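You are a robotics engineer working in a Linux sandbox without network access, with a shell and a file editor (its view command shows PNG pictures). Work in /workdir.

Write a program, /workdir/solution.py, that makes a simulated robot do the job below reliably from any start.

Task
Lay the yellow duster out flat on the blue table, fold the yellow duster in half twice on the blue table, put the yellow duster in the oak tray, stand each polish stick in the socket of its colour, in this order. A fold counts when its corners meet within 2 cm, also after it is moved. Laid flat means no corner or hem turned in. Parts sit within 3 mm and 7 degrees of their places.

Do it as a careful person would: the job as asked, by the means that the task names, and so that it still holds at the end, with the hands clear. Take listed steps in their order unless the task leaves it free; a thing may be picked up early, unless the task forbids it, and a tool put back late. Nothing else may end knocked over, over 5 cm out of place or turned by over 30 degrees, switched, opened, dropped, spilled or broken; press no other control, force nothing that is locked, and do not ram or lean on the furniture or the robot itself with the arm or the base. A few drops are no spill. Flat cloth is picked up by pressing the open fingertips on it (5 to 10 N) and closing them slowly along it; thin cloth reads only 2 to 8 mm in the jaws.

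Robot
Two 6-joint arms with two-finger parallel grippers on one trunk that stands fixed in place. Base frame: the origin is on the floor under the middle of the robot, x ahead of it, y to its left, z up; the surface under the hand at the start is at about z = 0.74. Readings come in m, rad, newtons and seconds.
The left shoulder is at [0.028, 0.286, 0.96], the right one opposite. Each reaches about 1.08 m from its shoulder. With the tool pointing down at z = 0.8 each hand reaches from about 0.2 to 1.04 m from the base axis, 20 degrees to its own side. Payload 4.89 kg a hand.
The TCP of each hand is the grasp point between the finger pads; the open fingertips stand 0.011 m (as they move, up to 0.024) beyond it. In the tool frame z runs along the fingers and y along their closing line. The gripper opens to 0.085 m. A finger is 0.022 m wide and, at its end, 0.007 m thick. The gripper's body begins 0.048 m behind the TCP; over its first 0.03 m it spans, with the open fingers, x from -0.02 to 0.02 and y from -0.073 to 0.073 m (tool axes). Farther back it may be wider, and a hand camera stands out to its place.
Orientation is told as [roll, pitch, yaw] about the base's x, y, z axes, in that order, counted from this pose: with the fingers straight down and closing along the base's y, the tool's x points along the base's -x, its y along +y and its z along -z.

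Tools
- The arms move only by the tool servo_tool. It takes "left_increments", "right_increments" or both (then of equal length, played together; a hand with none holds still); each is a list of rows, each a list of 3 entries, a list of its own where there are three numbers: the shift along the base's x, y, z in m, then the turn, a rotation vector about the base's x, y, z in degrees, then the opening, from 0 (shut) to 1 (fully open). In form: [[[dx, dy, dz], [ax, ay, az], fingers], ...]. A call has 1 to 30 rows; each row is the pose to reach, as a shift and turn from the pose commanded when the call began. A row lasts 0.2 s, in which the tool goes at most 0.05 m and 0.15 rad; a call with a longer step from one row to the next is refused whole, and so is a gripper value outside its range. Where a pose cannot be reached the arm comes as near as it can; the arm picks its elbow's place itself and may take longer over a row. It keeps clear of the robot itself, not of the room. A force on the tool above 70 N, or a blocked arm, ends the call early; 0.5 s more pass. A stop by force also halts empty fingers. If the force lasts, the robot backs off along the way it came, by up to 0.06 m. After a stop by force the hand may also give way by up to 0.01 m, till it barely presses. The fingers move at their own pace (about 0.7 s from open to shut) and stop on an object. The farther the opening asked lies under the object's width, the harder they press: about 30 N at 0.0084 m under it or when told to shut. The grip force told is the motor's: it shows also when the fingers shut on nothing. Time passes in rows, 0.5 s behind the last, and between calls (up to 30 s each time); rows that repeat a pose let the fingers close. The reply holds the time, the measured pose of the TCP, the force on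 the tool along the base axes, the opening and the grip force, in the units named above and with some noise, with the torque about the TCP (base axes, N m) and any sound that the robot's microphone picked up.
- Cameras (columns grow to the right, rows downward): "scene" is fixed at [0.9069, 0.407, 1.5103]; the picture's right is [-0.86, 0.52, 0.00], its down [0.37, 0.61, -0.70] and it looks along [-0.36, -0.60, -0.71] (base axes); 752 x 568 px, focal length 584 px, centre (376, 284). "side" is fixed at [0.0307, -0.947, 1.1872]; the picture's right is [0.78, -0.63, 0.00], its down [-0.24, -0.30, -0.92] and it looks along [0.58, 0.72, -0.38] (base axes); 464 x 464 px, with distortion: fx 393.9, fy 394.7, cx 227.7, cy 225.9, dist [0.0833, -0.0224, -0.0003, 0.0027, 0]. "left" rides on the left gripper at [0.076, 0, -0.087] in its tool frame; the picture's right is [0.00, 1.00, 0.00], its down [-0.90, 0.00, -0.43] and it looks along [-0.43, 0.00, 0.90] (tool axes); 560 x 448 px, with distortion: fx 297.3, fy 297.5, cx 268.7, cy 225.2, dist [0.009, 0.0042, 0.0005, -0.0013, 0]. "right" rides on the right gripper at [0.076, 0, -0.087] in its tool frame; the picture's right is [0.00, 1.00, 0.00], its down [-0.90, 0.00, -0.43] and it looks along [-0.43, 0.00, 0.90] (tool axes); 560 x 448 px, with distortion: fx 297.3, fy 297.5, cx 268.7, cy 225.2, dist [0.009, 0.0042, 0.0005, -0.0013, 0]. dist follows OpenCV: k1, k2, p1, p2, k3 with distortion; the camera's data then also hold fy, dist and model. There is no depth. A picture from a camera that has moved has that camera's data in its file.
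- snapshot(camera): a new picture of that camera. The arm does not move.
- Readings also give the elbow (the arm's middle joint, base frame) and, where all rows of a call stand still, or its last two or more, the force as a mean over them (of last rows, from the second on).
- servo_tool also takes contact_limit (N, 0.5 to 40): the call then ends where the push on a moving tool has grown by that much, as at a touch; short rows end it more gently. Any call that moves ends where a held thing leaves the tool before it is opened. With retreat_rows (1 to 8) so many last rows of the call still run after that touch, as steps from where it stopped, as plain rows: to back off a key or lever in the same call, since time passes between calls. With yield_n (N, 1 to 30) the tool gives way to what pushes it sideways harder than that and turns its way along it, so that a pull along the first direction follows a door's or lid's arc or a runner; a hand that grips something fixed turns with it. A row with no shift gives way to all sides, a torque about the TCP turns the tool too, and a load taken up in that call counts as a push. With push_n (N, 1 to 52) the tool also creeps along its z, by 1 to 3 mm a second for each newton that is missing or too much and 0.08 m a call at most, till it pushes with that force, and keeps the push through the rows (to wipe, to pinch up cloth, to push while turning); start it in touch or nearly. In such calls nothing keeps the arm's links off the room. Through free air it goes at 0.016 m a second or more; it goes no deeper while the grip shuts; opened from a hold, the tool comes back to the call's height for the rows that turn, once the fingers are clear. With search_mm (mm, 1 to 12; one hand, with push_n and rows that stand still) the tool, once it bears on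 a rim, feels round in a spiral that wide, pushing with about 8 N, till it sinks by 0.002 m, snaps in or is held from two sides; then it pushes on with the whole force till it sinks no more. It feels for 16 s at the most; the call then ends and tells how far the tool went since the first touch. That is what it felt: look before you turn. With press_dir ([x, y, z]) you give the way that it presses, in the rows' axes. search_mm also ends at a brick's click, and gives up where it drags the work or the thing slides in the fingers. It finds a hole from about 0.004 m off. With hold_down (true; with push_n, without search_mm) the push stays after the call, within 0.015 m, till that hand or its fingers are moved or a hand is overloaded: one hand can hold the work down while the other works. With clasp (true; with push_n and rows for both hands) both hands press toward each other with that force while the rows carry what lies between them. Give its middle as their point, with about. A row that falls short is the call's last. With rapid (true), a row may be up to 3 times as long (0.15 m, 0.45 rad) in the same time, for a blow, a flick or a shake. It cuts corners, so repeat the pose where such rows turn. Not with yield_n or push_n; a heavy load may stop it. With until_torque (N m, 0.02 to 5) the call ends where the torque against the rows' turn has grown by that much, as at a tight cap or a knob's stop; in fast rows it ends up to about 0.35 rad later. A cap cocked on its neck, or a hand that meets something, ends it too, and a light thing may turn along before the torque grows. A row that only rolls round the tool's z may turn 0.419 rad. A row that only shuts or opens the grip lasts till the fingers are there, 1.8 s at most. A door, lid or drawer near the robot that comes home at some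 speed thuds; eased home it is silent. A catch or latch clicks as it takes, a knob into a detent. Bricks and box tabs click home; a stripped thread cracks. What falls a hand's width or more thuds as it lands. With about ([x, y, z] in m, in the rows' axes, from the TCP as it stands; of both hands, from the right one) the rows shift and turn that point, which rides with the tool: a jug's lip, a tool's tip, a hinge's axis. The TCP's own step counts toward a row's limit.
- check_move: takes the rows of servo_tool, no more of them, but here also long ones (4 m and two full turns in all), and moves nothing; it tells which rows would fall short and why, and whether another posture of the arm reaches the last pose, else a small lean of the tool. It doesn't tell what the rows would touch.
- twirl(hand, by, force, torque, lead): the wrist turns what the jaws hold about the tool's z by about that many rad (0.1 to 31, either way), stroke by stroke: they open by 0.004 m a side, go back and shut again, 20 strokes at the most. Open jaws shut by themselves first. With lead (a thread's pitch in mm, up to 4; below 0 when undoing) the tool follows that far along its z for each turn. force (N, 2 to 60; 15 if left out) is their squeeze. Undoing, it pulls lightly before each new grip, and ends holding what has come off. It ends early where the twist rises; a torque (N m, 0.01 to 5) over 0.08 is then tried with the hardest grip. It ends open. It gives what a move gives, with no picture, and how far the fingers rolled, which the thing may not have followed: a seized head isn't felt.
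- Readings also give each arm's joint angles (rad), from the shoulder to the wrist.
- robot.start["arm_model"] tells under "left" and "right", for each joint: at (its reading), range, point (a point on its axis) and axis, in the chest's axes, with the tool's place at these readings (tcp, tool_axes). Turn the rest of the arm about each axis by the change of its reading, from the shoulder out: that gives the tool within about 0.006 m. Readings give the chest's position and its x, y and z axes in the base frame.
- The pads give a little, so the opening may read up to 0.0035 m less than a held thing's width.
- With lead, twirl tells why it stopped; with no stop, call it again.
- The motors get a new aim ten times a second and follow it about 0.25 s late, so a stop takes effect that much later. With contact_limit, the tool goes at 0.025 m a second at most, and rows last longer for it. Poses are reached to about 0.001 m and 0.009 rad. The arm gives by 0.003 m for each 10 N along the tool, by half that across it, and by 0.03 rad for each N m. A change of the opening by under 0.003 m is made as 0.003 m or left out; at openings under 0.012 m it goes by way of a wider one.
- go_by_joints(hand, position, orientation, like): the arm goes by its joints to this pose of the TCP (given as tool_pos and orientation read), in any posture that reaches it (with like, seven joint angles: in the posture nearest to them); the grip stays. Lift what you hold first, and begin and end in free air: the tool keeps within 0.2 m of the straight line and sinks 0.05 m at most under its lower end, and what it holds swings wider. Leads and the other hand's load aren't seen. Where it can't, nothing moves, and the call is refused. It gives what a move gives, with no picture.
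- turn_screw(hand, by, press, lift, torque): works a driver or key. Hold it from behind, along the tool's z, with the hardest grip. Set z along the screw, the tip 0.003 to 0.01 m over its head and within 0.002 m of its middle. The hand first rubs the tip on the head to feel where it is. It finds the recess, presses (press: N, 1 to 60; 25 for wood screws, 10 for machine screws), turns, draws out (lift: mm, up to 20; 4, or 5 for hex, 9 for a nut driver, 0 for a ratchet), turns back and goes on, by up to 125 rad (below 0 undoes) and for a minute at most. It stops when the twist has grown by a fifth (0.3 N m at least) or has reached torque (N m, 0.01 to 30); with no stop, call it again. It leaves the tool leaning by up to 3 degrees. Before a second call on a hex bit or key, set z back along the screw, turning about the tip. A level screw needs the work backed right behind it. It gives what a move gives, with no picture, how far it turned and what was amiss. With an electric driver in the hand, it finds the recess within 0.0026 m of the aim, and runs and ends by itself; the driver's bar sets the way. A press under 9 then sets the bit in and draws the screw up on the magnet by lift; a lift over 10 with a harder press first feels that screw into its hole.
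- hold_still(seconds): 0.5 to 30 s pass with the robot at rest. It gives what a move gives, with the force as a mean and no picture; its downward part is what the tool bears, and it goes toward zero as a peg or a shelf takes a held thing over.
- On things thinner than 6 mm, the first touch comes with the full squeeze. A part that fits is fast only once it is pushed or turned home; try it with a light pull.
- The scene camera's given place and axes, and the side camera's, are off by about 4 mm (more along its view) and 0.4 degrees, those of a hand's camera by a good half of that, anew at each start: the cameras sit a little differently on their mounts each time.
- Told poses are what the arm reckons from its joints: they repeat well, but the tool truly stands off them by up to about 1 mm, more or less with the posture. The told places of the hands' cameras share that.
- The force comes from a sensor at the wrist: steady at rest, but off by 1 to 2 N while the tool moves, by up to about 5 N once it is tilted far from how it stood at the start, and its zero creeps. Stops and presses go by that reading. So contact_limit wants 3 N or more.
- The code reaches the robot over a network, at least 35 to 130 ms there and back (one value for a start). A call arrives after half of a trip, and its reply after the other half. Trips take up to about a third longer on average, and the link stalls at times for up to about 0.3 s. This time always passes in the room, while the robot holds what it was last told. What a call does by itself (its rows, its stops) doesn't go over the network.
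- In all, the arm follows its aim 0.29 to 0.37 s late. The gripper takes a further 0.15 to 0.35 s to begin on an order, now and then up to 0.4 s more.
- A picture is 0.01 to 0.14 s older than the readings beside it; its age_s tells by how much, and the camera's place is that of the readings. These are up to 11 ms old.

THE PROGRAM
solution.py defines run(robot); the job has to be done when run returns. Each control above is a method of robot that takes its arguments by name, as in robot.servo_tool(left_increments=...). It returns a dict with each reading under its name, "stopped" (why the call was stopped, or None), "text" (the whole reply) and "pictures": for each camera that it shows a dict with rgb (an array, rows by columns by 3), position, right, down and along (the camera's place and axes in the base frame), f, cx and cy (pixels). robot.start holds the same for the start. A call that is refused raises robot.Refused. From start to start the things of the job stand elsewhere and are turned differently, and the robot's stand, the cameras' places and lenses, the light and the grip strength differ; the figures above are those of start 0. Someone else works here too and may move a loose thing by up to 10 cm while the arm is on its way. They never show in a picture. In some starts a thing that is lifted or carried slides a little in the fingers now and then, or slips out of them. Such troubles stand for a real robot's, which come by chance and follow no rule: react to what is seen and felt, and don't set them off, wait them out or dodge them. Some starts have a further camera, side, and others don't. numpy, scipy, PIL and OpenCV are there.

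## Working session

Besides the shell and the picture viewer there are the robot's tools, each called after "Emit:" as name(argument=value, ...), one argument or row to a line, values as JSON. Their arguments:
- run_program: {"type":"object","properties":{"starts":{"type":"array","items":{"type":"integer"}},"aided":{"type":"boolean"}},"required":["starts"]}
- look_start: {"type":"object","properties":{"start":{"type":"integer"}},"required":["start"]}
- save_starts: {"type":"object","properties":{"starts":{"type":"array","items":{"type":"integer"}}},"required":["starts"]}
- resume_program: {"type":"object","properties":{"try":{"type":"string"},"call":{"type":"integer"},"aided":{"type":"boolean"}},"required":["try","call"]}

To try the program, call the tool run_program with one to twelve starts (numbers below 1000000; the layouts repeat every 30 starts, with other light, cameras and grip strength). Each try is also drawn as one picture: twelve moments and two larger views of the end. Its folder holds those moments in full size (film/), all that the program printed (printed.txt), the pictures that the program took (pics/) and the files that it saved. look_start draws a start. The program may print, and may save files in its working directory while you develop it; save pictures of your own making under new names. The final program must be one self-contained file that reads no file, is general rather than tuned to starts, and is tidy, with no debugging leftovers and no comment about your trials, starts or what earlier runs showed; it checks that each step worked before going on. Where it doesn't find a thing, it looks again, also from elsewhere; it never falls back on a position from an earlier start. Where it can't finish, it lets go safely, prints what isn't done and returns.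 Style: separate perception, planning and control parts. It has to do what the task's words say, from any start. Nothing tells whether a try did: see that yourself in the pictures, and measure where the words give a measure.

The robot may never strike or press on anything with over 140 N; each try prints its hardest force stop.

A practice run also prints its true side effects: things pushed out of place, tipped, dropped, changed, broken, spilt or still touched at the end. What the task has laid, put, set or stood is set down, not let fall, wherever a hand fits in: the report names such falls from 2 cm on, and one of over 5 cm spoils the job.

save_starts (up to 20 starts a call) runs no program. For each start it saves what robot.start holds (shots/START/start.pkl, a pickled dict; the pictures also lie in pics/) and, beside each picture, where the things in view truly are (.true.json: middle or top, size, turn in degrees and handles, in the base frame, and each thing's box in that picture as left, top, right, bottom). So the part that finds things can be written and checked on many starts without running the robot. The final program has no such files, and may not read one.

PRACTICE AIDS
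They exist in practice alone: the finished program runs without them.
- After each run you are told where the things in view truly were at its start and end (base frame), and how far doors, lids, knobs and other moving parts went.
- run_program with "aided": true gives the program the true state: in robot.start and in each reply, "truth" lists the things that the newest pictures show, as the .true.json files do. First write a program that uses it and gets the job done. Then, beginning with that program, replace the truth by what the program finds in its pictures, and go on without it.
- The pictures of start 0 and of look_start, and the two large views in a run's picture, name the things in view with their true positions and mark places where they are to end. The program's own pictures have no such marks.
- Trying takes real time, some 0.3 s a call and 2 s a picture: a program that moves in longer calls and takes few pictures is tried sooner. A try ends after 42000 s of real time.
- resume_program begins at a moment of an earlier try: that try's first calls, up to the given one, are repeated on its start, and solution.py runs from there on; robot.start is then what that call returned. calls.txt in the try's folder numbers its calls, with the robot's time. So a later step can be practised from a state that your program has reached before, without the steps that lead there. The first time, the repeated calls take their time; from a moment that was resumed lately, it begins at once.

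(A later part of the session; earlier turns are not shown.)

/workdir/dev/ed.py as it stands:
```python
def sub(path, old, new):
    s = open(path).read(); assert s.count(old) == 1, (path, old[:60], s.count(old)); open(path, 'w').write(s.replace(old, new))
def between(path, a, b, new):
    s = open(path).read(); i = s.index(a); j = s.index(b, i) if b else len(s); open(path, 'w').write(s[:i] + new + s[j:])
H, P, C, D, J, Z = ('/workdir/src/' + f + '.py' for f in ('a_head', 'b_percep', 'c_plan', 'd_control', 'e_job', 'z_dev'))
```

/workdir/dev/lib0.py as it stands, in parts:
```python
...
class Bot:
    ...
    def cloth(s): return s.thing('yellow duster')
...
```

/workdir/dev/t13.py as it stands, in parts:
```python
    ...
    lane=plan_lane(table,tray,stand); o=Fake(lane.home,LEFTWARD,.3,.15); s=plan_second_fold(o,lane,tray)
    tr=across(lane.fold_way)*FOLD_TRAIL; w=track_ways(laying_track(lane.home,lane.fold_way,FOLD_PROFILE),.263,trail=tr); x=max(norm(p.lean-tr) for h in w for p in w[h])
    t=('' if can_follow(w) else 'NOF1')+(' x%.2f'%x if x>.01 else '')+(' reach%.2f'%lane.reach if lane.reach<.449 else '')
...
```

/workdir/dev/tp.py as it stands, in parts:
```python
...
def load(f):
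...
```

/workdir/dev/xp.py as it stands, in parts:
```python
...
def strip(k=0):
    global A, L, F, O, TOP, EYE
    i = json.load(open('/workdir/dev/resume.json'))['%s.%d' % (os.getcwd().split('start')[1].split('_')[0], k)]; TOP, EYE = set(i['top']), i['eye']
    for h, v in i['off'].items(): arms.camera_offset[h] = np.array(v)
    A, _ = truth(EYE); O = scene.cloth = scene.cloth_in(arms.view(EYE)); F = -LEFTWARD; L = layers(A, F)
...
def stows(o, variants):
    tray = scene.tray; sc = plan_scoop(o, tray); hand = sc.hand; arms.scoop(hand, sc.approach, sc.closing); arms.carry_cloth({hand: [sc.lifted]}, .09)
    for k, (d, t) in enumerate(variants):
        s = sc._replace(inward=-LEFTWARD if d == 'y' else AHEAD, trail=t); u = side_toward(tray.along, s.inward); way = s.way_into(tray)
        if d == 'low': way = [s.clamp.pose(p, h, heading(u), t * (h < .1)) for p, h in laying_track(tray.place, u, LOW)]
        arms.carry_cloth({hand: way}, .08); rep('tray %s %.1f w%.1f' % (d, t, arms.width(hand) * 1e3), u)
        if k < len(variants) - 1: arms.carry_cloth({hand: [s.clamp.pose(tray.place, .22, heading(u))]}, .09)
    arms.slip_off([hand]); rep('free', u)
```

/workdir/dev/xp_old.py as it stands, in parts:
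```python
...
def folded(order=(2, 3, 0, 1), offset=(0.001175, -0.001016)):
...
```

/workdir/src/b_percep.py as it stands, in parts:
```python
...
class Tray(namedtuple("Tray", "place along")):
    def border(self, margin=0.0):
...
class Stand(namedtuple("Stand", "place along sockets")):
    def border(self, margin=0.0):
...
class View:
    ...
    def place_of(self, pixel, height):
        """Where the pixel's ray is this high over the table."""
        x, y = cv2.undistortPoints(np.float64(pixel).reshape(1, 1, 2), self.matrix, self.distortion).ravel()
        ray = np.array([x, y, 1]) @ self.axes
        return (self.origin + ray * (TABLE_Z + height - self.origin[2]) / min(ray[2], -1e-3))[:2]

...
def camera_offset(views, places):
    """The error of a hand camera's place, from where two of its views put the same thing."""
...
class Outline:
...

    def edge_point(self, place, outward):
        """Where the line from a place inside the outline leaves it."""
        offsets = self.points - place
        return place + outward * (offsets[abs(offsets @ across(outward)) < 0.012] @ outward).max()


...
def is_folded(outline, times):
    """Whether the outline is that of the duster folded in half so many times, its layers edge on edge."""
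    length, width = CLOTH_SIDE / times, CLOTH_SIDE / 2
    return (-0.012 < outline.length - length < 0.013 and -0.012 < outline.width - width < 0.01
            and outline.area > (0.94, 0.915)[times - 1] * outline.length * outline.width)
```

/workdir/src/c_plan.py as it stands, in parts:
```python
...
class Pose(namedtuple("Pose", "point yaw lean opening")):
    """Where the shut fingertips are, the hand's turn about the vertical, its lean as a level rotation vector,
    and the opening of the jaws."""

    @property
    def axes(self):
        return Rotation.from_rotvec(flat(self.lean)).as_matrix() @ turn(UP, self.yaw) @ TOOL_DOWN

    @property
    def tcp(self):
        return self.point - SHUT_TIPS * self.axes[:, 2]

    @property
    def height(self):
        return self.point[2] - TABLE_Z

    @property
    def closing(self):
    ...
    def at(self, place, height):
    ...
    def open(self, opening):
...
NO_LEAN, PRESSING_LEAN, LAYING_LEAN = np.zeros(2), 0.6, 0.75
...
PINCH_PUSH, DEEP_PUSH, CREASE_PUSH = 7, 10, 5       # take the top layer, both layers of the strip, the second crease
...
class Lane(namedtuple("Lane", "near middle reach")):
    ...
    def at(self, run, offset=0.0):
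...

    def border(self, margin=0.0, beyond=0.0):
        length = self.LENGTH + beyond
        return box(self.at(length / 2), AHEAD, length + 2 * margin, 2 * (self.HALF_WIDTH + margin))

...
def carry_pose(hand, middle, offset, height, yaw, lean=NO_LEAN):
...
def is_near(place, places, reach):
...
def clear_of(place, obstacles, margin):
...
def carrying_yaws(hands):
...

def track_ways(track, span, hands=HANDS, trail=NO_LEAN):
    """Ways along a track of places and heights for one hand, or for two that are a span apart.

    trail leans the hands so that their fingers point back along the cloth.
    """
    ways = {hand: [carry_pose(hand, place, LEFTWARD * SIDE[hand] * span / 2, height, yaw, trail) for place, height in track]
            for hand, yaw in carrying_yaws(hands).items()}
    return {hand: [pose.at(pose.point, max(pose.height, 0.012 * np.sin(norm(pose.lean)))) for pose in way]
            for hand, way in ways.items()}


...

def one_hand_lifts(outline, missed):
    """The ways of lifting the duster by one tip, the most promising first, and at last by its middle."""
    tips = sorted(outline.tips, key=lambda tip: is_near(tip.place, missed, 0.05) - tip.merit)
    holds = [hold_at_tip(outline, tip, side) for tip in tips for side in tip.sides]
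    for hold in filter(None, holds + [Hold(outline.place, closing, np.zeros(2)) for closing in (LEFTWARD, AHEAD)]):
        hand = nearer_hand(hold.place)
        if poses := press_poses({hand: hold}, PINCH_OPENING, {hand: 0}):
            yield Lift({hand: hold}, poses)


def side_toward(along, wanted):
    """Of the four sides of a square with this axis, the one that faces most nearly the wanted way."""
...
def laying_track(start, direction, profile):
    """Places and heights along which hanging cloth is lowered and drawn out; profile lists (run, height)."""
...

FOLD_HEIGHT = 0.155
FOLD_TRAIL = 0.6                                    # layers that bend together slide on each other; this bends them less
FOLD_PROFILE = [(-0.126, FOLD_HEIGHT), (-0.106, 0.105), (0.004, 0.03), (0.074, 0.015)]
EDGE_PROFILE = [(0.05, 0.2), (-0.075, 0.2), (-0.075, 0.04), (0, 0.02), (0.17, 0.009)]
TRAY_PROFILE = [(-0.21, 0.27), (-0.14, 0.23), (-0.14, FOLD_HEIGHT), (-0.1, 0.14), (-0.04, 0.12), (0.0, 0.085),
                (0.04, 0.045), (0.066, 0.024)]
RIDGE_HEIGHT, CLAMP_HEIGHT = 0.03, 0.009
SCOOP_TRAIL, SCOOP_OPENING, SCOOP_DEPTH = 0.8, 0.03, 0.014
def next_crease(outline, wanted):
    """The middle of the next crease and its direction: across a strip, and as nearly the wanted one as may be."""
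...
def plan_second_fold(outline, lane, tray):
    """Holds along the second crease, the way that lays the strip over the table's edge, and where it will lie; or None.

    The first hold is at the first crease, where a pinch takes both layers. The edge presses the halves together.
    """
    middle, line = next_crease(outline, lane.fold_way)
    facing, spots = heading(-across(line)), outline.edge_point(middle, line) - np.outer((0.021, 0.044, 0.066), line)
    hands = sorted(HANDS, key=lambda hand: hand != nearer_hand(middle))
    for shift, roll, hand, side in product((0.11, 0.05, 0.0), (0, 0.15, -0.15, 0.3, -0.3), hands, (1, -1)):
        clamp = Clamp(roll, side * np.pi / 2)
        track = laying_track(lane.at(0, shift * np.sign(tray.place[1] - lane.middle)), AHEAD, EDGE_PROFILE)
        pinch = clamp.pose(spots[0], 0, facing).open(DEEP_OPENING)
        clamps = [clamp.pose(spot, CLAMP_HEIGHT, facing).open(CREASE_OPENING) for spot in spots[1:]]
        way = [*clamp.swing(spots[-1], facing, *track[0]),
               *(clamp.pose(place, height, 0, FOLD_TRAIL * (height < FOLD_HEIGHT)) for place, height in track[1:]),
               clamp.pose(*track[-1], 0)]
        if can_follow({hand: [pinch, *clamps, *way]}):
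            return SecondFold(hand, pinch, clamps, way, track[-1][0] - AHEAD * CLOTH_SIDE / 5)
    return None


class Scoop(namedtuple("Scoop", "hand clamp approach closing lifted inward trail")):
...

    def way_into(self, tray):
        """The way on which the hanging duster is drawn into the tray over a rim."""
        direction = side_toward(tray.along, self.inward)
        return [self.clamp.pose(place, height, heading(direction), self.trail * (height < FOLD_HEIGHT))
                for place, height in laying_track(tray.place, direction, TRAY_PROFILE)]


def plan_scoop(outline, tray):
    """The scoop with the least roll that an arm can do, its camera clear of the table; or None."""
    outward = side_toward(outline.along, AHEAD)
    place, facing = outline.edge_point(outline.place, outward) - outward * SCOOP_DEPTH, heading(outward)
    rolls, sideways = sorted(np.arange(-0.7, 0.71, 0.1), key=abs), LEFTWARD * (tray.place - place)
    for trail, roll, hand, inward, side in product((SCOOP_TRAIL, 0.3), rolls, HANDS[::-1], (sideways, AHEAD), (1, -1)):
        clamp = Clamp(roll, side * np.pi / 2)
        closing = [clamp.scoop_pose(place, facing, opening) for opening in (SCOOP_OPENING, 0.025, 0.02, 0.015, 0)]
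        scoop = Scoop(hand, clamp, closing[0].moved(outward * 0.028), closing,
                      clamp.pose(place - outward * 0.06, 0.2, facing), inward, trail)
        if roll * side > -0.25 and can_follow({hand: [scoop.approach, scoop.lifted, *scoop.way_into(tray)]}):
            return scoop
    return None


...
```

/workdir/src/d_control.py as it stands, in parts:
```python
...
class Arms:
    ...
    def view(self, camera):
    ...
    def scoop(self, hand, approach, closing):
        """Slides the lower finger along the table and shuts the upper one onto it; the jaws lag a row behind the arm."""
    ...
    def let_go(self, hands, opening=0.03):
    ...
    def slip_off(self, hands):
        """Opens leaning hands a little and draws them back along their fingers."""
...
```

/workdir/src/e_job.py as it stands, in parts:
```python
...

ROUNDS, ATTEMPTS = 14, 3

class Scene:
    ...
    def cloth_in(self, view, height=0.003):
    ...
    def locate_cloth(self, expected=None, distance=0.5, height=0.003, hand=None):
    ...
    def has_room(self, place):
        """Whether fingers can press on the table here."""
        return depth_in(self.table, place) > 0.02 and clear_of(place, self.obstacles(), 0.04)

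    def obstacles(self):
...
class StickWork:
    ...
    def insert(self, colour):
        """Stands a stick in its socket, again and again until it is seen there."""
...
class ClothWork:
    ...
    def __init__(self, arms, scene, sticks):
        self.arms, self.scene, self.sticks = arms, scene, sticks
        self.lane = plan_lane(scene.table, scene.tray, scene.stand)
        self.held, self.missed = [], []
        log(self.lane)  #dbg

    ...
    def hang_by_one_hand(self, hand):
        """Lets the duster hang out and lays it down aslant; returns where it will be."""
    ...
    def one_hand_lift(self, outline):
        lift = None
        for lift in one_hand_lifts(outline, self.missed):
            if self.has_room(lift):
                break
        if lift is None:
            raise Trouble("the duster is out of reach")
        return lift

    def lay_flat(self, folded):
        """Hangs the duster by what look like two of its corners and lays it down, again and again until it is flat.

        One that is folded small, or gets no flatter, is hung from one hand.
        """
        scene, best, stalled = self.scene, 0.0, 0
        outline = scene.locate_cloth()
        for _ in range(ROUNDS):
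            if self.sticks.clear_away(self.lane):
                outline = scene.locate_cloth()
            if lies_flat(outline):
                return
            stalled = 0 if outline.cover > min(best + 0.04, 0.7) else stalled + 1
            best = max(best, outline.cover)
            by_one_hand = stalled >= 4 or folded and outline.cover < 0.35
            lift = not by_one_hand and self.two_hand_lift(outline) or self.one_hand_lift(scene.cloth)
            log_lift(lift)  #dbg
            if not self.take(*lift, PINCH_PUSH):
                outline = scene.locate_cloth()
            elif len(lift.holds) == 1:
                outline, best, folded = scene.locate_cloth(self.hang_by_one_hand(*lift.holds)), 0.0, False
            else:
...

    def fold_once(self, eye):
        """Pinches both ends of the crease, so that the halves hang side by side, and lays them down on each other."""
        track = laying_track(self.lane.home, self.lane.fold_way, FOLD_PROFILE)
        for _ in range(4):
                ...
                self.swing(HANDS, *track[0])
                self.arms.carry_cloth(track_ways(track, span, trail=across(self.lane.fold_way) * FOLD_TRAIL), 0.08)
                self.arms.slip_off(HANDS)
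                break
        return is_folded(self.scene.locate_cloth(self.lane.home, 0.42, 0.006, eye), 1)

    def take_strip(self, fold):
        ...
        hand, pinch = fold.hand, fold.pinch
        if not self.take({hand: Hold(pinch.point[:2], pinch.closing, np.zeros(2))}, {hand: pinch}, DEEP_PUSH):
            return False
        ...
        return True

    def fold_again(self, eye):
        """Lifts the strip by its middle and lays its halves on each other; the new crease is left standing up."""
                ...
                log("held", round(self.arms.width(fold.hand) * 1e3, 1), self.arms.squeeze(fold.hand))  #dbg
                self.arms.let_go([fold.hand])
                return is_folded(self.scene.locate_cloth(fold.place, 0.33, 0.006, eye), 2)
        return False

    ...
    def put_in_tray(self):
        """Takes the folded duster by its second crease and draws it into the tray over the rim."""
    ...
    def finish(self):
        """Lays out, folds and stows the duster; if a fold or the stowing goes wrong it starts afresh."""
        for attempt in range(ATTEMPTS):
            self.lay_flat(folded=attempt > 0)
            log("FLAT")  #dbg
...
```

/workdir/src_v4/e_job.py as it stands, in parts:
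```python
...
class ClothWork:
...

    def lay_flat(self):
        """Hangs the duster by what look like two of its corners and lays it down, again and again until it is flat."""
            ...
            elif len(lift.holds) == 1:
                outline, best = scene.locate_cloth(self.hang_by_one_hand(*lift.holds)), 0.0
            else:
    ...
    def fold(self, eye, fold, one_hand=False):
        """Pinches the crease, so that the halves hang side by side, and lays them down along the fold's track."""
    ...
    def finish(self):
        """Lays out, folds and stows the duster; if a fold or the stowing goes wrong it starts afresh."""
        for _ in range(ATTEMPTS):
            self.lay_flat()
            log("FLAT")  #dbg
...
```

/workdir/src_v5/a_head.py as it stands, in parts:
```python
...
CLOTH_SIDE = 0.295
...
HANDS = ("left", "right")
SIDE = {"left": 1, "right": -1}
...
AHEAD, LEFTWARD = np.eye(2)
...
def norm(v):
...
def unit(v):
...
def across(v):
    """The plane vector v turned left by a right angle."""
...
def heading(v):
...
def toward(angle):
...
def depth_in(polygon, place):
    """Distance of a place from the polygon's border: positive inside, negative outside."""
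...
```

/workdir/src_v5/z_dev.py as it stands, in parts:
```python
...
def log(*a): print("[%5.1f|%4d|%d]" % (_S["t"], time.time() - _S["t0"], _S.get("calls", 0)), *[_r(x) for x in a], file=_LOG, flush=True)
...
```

```bash
cd /workdir && cp -r src src_v6 && cat > /tmp/e1.py <<'EOF'
import sys; sys.path.insert(0,'/workdir/dev')
from ed import *
sub(P, '''    def edge_point(self''', '''    def stagger(self):
        """The widest step at any corner, which is how far apart the corners of layers lie that show there."""
        diagonals = heading(self.along) + np.pi / 4 + np.arange(4) * np.pi / 2
        first, second = (self.points[np.argmax(self.points @ toward(diagonals + swing), 0)] for swing in (-0.52, 0.52))
        return norm(first - second).max()

    def edge_point(self''')
between(P, "    return (-0.012 < outline.length", None, '''    return (-0.012 < outline.length - length < 0.013 and -0.012 < outline.width - width < 0.01
            and outline.area > 0.937 * outline.length * outline.width and outline.stagger() < 0.021)
''')
between(C, '''    @property
    def is_short''', "    def border(self, margin=0.0, beyond", '''    @property
    def facing(self):
        """The heading at which both hands best take a hem; in a short lane the far arm gets the nearer end."""
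        return -0.6 * np.sign(self.middle) * (self.reach < self.LENGTH - 0.06)

''')
between(C, "FOLD_HEIGHT = 0.155", "RIDGE_HEIGHT", '''FOLD_HEIGHT = 0.155
EDGE_PROFILE = [(0.05, 0.2), (-0.075, 0.2), (-0.075, 0.04), (0, 0.02), (0.17, 0.011)]
TRAY_PROFILE = [(-0.21, 0.27), (-0.14, 0.23), (-0.14, FOLD_HEIGHT), (-0.1, 0.14), (-0.04, 0.12), (0.0, 0.085),
                (0.04, 0.046), (0.065, 0.027)]
FIRST_TRAIL, SECOND_TRAIL = 0.5, 0.25               # layers that bend together slide on each other; trailing bends them less
''')
sub(C, "hands=HANDS, trail=NO_LEAN", "hands=HANDS, trail=0.0")
sub(C, '''    trail leans the hands so that their fingers point back along the cloth.
    """
    ways = {hand: [carry_pose(hand, place, LEFTWARD * SIDE[hand] * span / 2, height, yaw, trail) for place, height in track]
            for hand, yaw in carrying_yaws(hands).items()}
''', '''    trail leans low hands so that their fingers point back along the cloth.
    """
    ways = {hand: [carry_pose(hand, place, LEFTWARD * SIDE[hand] * span / 2, height, yaw,
                              LEFTWARD * trail * (height < FOLD_HEIGHT)) for place, height in track]
            for hand, yaw in carrying_yaws(hands).items()}
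''')
sub(C, "next_crease(outline, lane.fold_way)", "next_crease(outline, AHEAD)")
sub(C, "outline.edge_point(middle, line) - np.outer((0.021, 0.044, 0.066), line)", "np.linspace(outline.edge_point(middle, line) - line * 0.021, middle, 3)")
sub(C, "0, FOLD_TRAIL * (height", "0, SECOND_TRAIL * (height")
sub(C, '''def one_hand_lifts(outline, missed):
    """The ways of lifting the duster by one tip, the most promising first, and at last by its middle."""
    tips = sorted(outline.tips, key=lambda tip: is_near(tip.place, missed, 0.05) - tip.merit)
''', '''def one_hand_lifts(outline, missed, loose_side):
    """The ways of lifting the duster by one tip, the most promising first, and at last by its middle.

    loose_side points to the duster's own corners if it is folded.
    """
    tips = sorted(outline.tips, key=lambda tip: 2 * is_near(tip.place, missed, 0.05) - tip.merit - 6 * tip.place @ loose_side)
''')
sub(C, '''    def way_into(self, tray):
        """The way on which the hanging duster is drawn into the tray over a rim."""
        direction = side_toward(tray.along, self.inward)
''', '''    def way_into(self, tray):
        """The way on which the hanging duster is drawn into the tray over a rim."""
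        direction = side_toward(tray.along, self.inward)
''')
sub(C, "LEFTWARD * (tray.place - place)", "unit(LEFTWARD * (tray.place - place))")
sub(J, '''        """Whether fingers can press on the table here."""
        return depth_in(self.table, place) > 0.02 and clear_of(place, self.obstacles(), 0.04)
''', '''        """Whether fingers can press on the table or the tray's floor here."""
        in_tray = depth_in(self.tray.border(), place) > 0.04
        return in_tray or depth_in(self.table, place) > 0.02 and clear_of(place, self.obstacles(), 0.04)
''')
sub(J, "        self.held, self.missed = [], []\n        log(self.lane)", "        self.held, self.missed, self.loose_side = [], [], np.zeros(2)\n        log(self.lane)")
sub(J, "one_hand_lifts(outline, self.missed)", "one_hand_lifts(outline, self.missed, self.loose_side)")
sub(J, "def lay_flat(self, folded):", "def lay_flat(self):")
sub(J, "stalled >= 4 or folded and outline.cover < 0.35", "stalled >= 4 or self.loose_side.any()")
sub(J, "outline, best, folded = scene.locate_cloth(self.hang_by_one_hand(*lift.holds)), 0.0, False", "outline, best = scene.locate_cloth(self.hang_by_one_hand(*lift.holds)), 0.0")
sub(J, "        self.missed = []\n        return True", "        self.missed, self.loose_side = [], np.zeros(2)\n        return True")
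sub(J, '''        for attempt in range(ATTEMPTS):
            self.lay_flat(folded=attempt > 0)''', '''        for _ in range(ATTEMPTS):
            self.lay_flat()''')
sub(J, "track = laying_track(self.lane.home, self.lane.fold_way, FOLD_PROFILE)", "track = laying_track(self.lane.at(0), AHEAD, EDGE_PROFILE)")
sub(J, "trail=across(self.lane.fold_way) * FOLD_TRAIL), 0.08)", "trail=FIRST_TRAIL), 0.09)")
sub(J, "locate_cloth(self.lane.home, 0.42, 0.006, eye), 1)", "locate_cloth(track[-1][0] - AHEAD * CLOTH_SIDE / 5, 0.42, 0.006, eye), 1)")
sub(J, "{hand: pinch}, DEEP_PUSH):", "{hand: pinch}, DEEP_PUSH, firmly=False):")
sub(J, '''                self.arms.let_go([fold.hand])
''', '''                self.arms.let_go([fold.hand])
                self.loose_side = -AHEAD - LEFTWARD
''')
sub(J, '''                arms.slip_off([hand])
                outline = scene''', '''                arms.slip_off([hand])
                self.loose_side = -scoop.inward - across(scoop.inward)
                outline = scene''')
sub(J, "ROUNDS, ATTEMPTS = 14, 3", "ROUNDS, ATTEMPTS = 20, 4")
sub('/workdir/dev/t13.py', "tr=across(lane.fold_way)*FOLD_TRAIL; w=track_ways(laying_track(lane.home,lane.fold_way,FOLD_PROFILE),.263,trail=tr); x=max(norm(p.lean-tr) for h in w for p in w[h])", "tr=LEFTWARD*FIRST_TRAIL; w=track_ways(laying_track(lane.at(0),AHEAD,EDGE_PROFILE),.263,trail=FIRST_TRAIL); x=max(norm(p.lean-tr) for h in w for p in w[h][2:])")
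EOF
python3 /tmp/e1.py && python3 dev/build.py dev && python3 dev/t13.py | sed 's/np.float64//g' | tr '|' '\n' | grep -v "  [lr]0.0 -0.11 r-0.0+1y t0.8"; cat >> dev/xp.py <<'EOF'
def flat_on(k=0):
    global EYE
    i = json.load(open('/workdir/dev/resume.json'))['%s.%d' % (os.getcwd().split('start')[1].split('_')[0], k)]; EYE = i['eye']
    for h, v in i['off'].items(): arms.camera_offset[h] = np.array(v)
    scene.cloth = scene.cloth_in(arms.view(EYE)); log('FLAT')
    return cw.fold_once(EYE) and cw.fold_again(EYE) and cw.put_in_tray()
EOF
printf '%s\n' "log('TRAY', flat_on())" "log('TRAY', flat_on()); cw.finish(); log('TRAY ok')" > dev/queue.txt
```

```text
2013 lines
 2  x0.51 reach0.32 l0.0 -0.11 l-0.0+1y t0.8 
 10  l0.0 -0.11 r-0.3-1x t0.8 
 28  l0.0 -0.11 r-0.1+1y t0.8 
 
```

Emit:
resume_program(
  try="068_start185",
  call=224,
  aided=true,
)

```text
start 185: the program ran to its end; ended at 660 s after 36 calls; force stops 0; side effects: none; picture: runs/072_start185/film.png
truly, at the start (base frame, m): yellow duster middle [0.537, 0.131, 0.758], its own corners [[0.579, 0.188, 0.741], [0.606, 0.058, 0.741], [0.482, 0.131, 0.776], [0.515, 0.191, 0.741]], 34% lying open; blue table top [0.748, -0.155, 0.74], turned -90.0 degrees; duster tray top [0.555, -0.433, 0.745], turned -83.0 degrees; red polish stick middle [0.665, -0.054, 0.77], turned -151.0 degrees; white polish stick middle [0.772, 0.212, 0.77], turned 158.0 degrees; green polish stick middle [0.854, 0.129, 0.77], turned -165.0 degrees; blue polish stick middle [0.743, 0.006, 0.77], turned -5.0 degrees; oak tray middle [0.555, -0.433, 0.754], turned -83.0 degrees; polish stick stand middle [0.738, -0.445, 0.754], turned -90.0 degrees
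truly, at the end (base frame, m): yellow duster middle [0.521, -0.11, 0.745], its own corners [[0.446, -0.172, 0.744], [0.447, -0.172, 0.759], [0.459, -0.181, 0.741], [0.444, -0.168, 0.741]], 26% lying open; blue table top [0.748, -0.155, 0.74], turned -90.0 degrees; duster tray top [0.555, -0.433, 0.745], turned -83.0 degrees; red polish stick middle [0.943, -0.32, 0.77], turned -151.0 degrees; white polish stick middle [0.52, 0.339, 0.77], turned 158.0 degrees; green polish stick middle [0.86, 0.319, 0.77], turned -165.0 degrees; blue polish stick middle [0.861, -0.32, 0.77], turned -5.0 degrees; oak tray middle [0.555, -0.433, 0.754], turned -83.0 degrees
```

Emit:
resume_program(
  try="068_start191",
  call=132,
  aided=true,
)

```text
start 191: the program ran to its end; ended at 829 s after 212 calls; force stops 0; side effects: none; picture: runs/073_start191/film.png
truly, at the start (base frame, m): yellow duster middle [0.544, 0.212, 0.758], its own corners [[0.594, 0.286, 0.741], [0.6, 0.121, 0.741], [0.495, 0.214, 0.758], [0.494, 0.285, 0.741]], 33% lying open; blue table top [0.748, -0.105, 0.74], turned -90.0 degrees; duster tray top [0.556, -0.443, 0.745], turned -73.0 degrees; red polish stick middle [0.86, 0.02, 0.77], turned 94.0 degrees; white polish stick middle [0.809, 0.068, 0.77], turned -47.0 degrees; green polish stick middle [0.734, 0.153, 0.77], turned 41.0 degrees; blue polish stick middle [0.891, 0.157, 0.77], turned 19.0 degrees; polish stick stand middle [0.738, -0.395, 0.754], turned -90.0 degrees; oak tray middle [0.556, -0.443, 0.754], turned -73.0 degrees
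truly, at the end (base frame, m): yellow duster middle [0.558, -0.446, 0.749], its own corners [[0.474, -0.392, 0.746], [0.476, -0.392, 0.748], [0.474, -0.399, 0.752], [0.474, -0.401, 0.746]], 27% lying open; blue table top [0.748, -0.105, 0.74], turned -90.0 degrees; duster tray top [0.556, -0.443, 0.745], turned -73.0 degrees; red polish stick middle [0.856, -0.316, 0.77], turned 94.0 degrees; white polish stick middle [0.815, 0.325, 0.77], turned -47.0 degrees; green polish stick middle [0.735, 0.325, 0.77], turned 41.0 degrees; blue polish stick middle [0.897, 0.324, 0.77], turned 19.0 degrees; oak tray middle [0.556, -0.443, 0.754], turned -73.0 degrees; polish stick stand middle [0.738, -0.395, 0.754], turned -90.0 degrees
```

```bash
cd /workdir && for r in 072 073; do python3 dev/seq.py $r; python3 dev/t22.py $r; done
```

```text
185: FLAT@0 100 B w2.6/2.3 l2.3 g13 w6.3 C4.0(37) g23 TRAY False@660
185 f1   1  -2   0  -3 |f x   2   1  -1  15 y  -2  -2   2 -10 z18 g23
191: FLAT@0 99 B w4.0/2.4 l2.4 g8 w5.2 C4.0(38) C4.4(38) g15 S3.6(39) L3.2(39) g14 TRAY True@416 27 one 63 B25 87 s 100 i 100 t 100 B26 94 s 100 i 99 FLAT@692 99 B w2.4/3.2 r2.4 g5 w3.6 C4.0(39) C4.4(38) g10 S4.0(39) L3.6(38) g9 TRAY ok@828
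191 f1   1  -4   1  -7 |f x   4  -3   3  11 y   2   2  -2  -3 z 6 g15 |t x   9  -1   1  11 y  -2  -1   1  -8 z 6 g14
191 f1   2   0   0   5 |f x   1   0   0   3 y  -2  -1   1   6 z 6 g10 |t x   7   0   0   8 y  -3   1  -1  -3 z 6 g 9
```

```bash
cd /workdir && ls && wc -l src/*.py
```

```text
dev
pics
runs
shots
solution.py
src
src_v2
src_v3
src_v4
src_v5
src_v6
start0
v
   117 src/a_head.py
   430 src/b_percep.py
   628 src/c_plan.py
   229 src/d_control.py
   551 src/e_job.py
    58 src/z_dev.py
  2013 total
```

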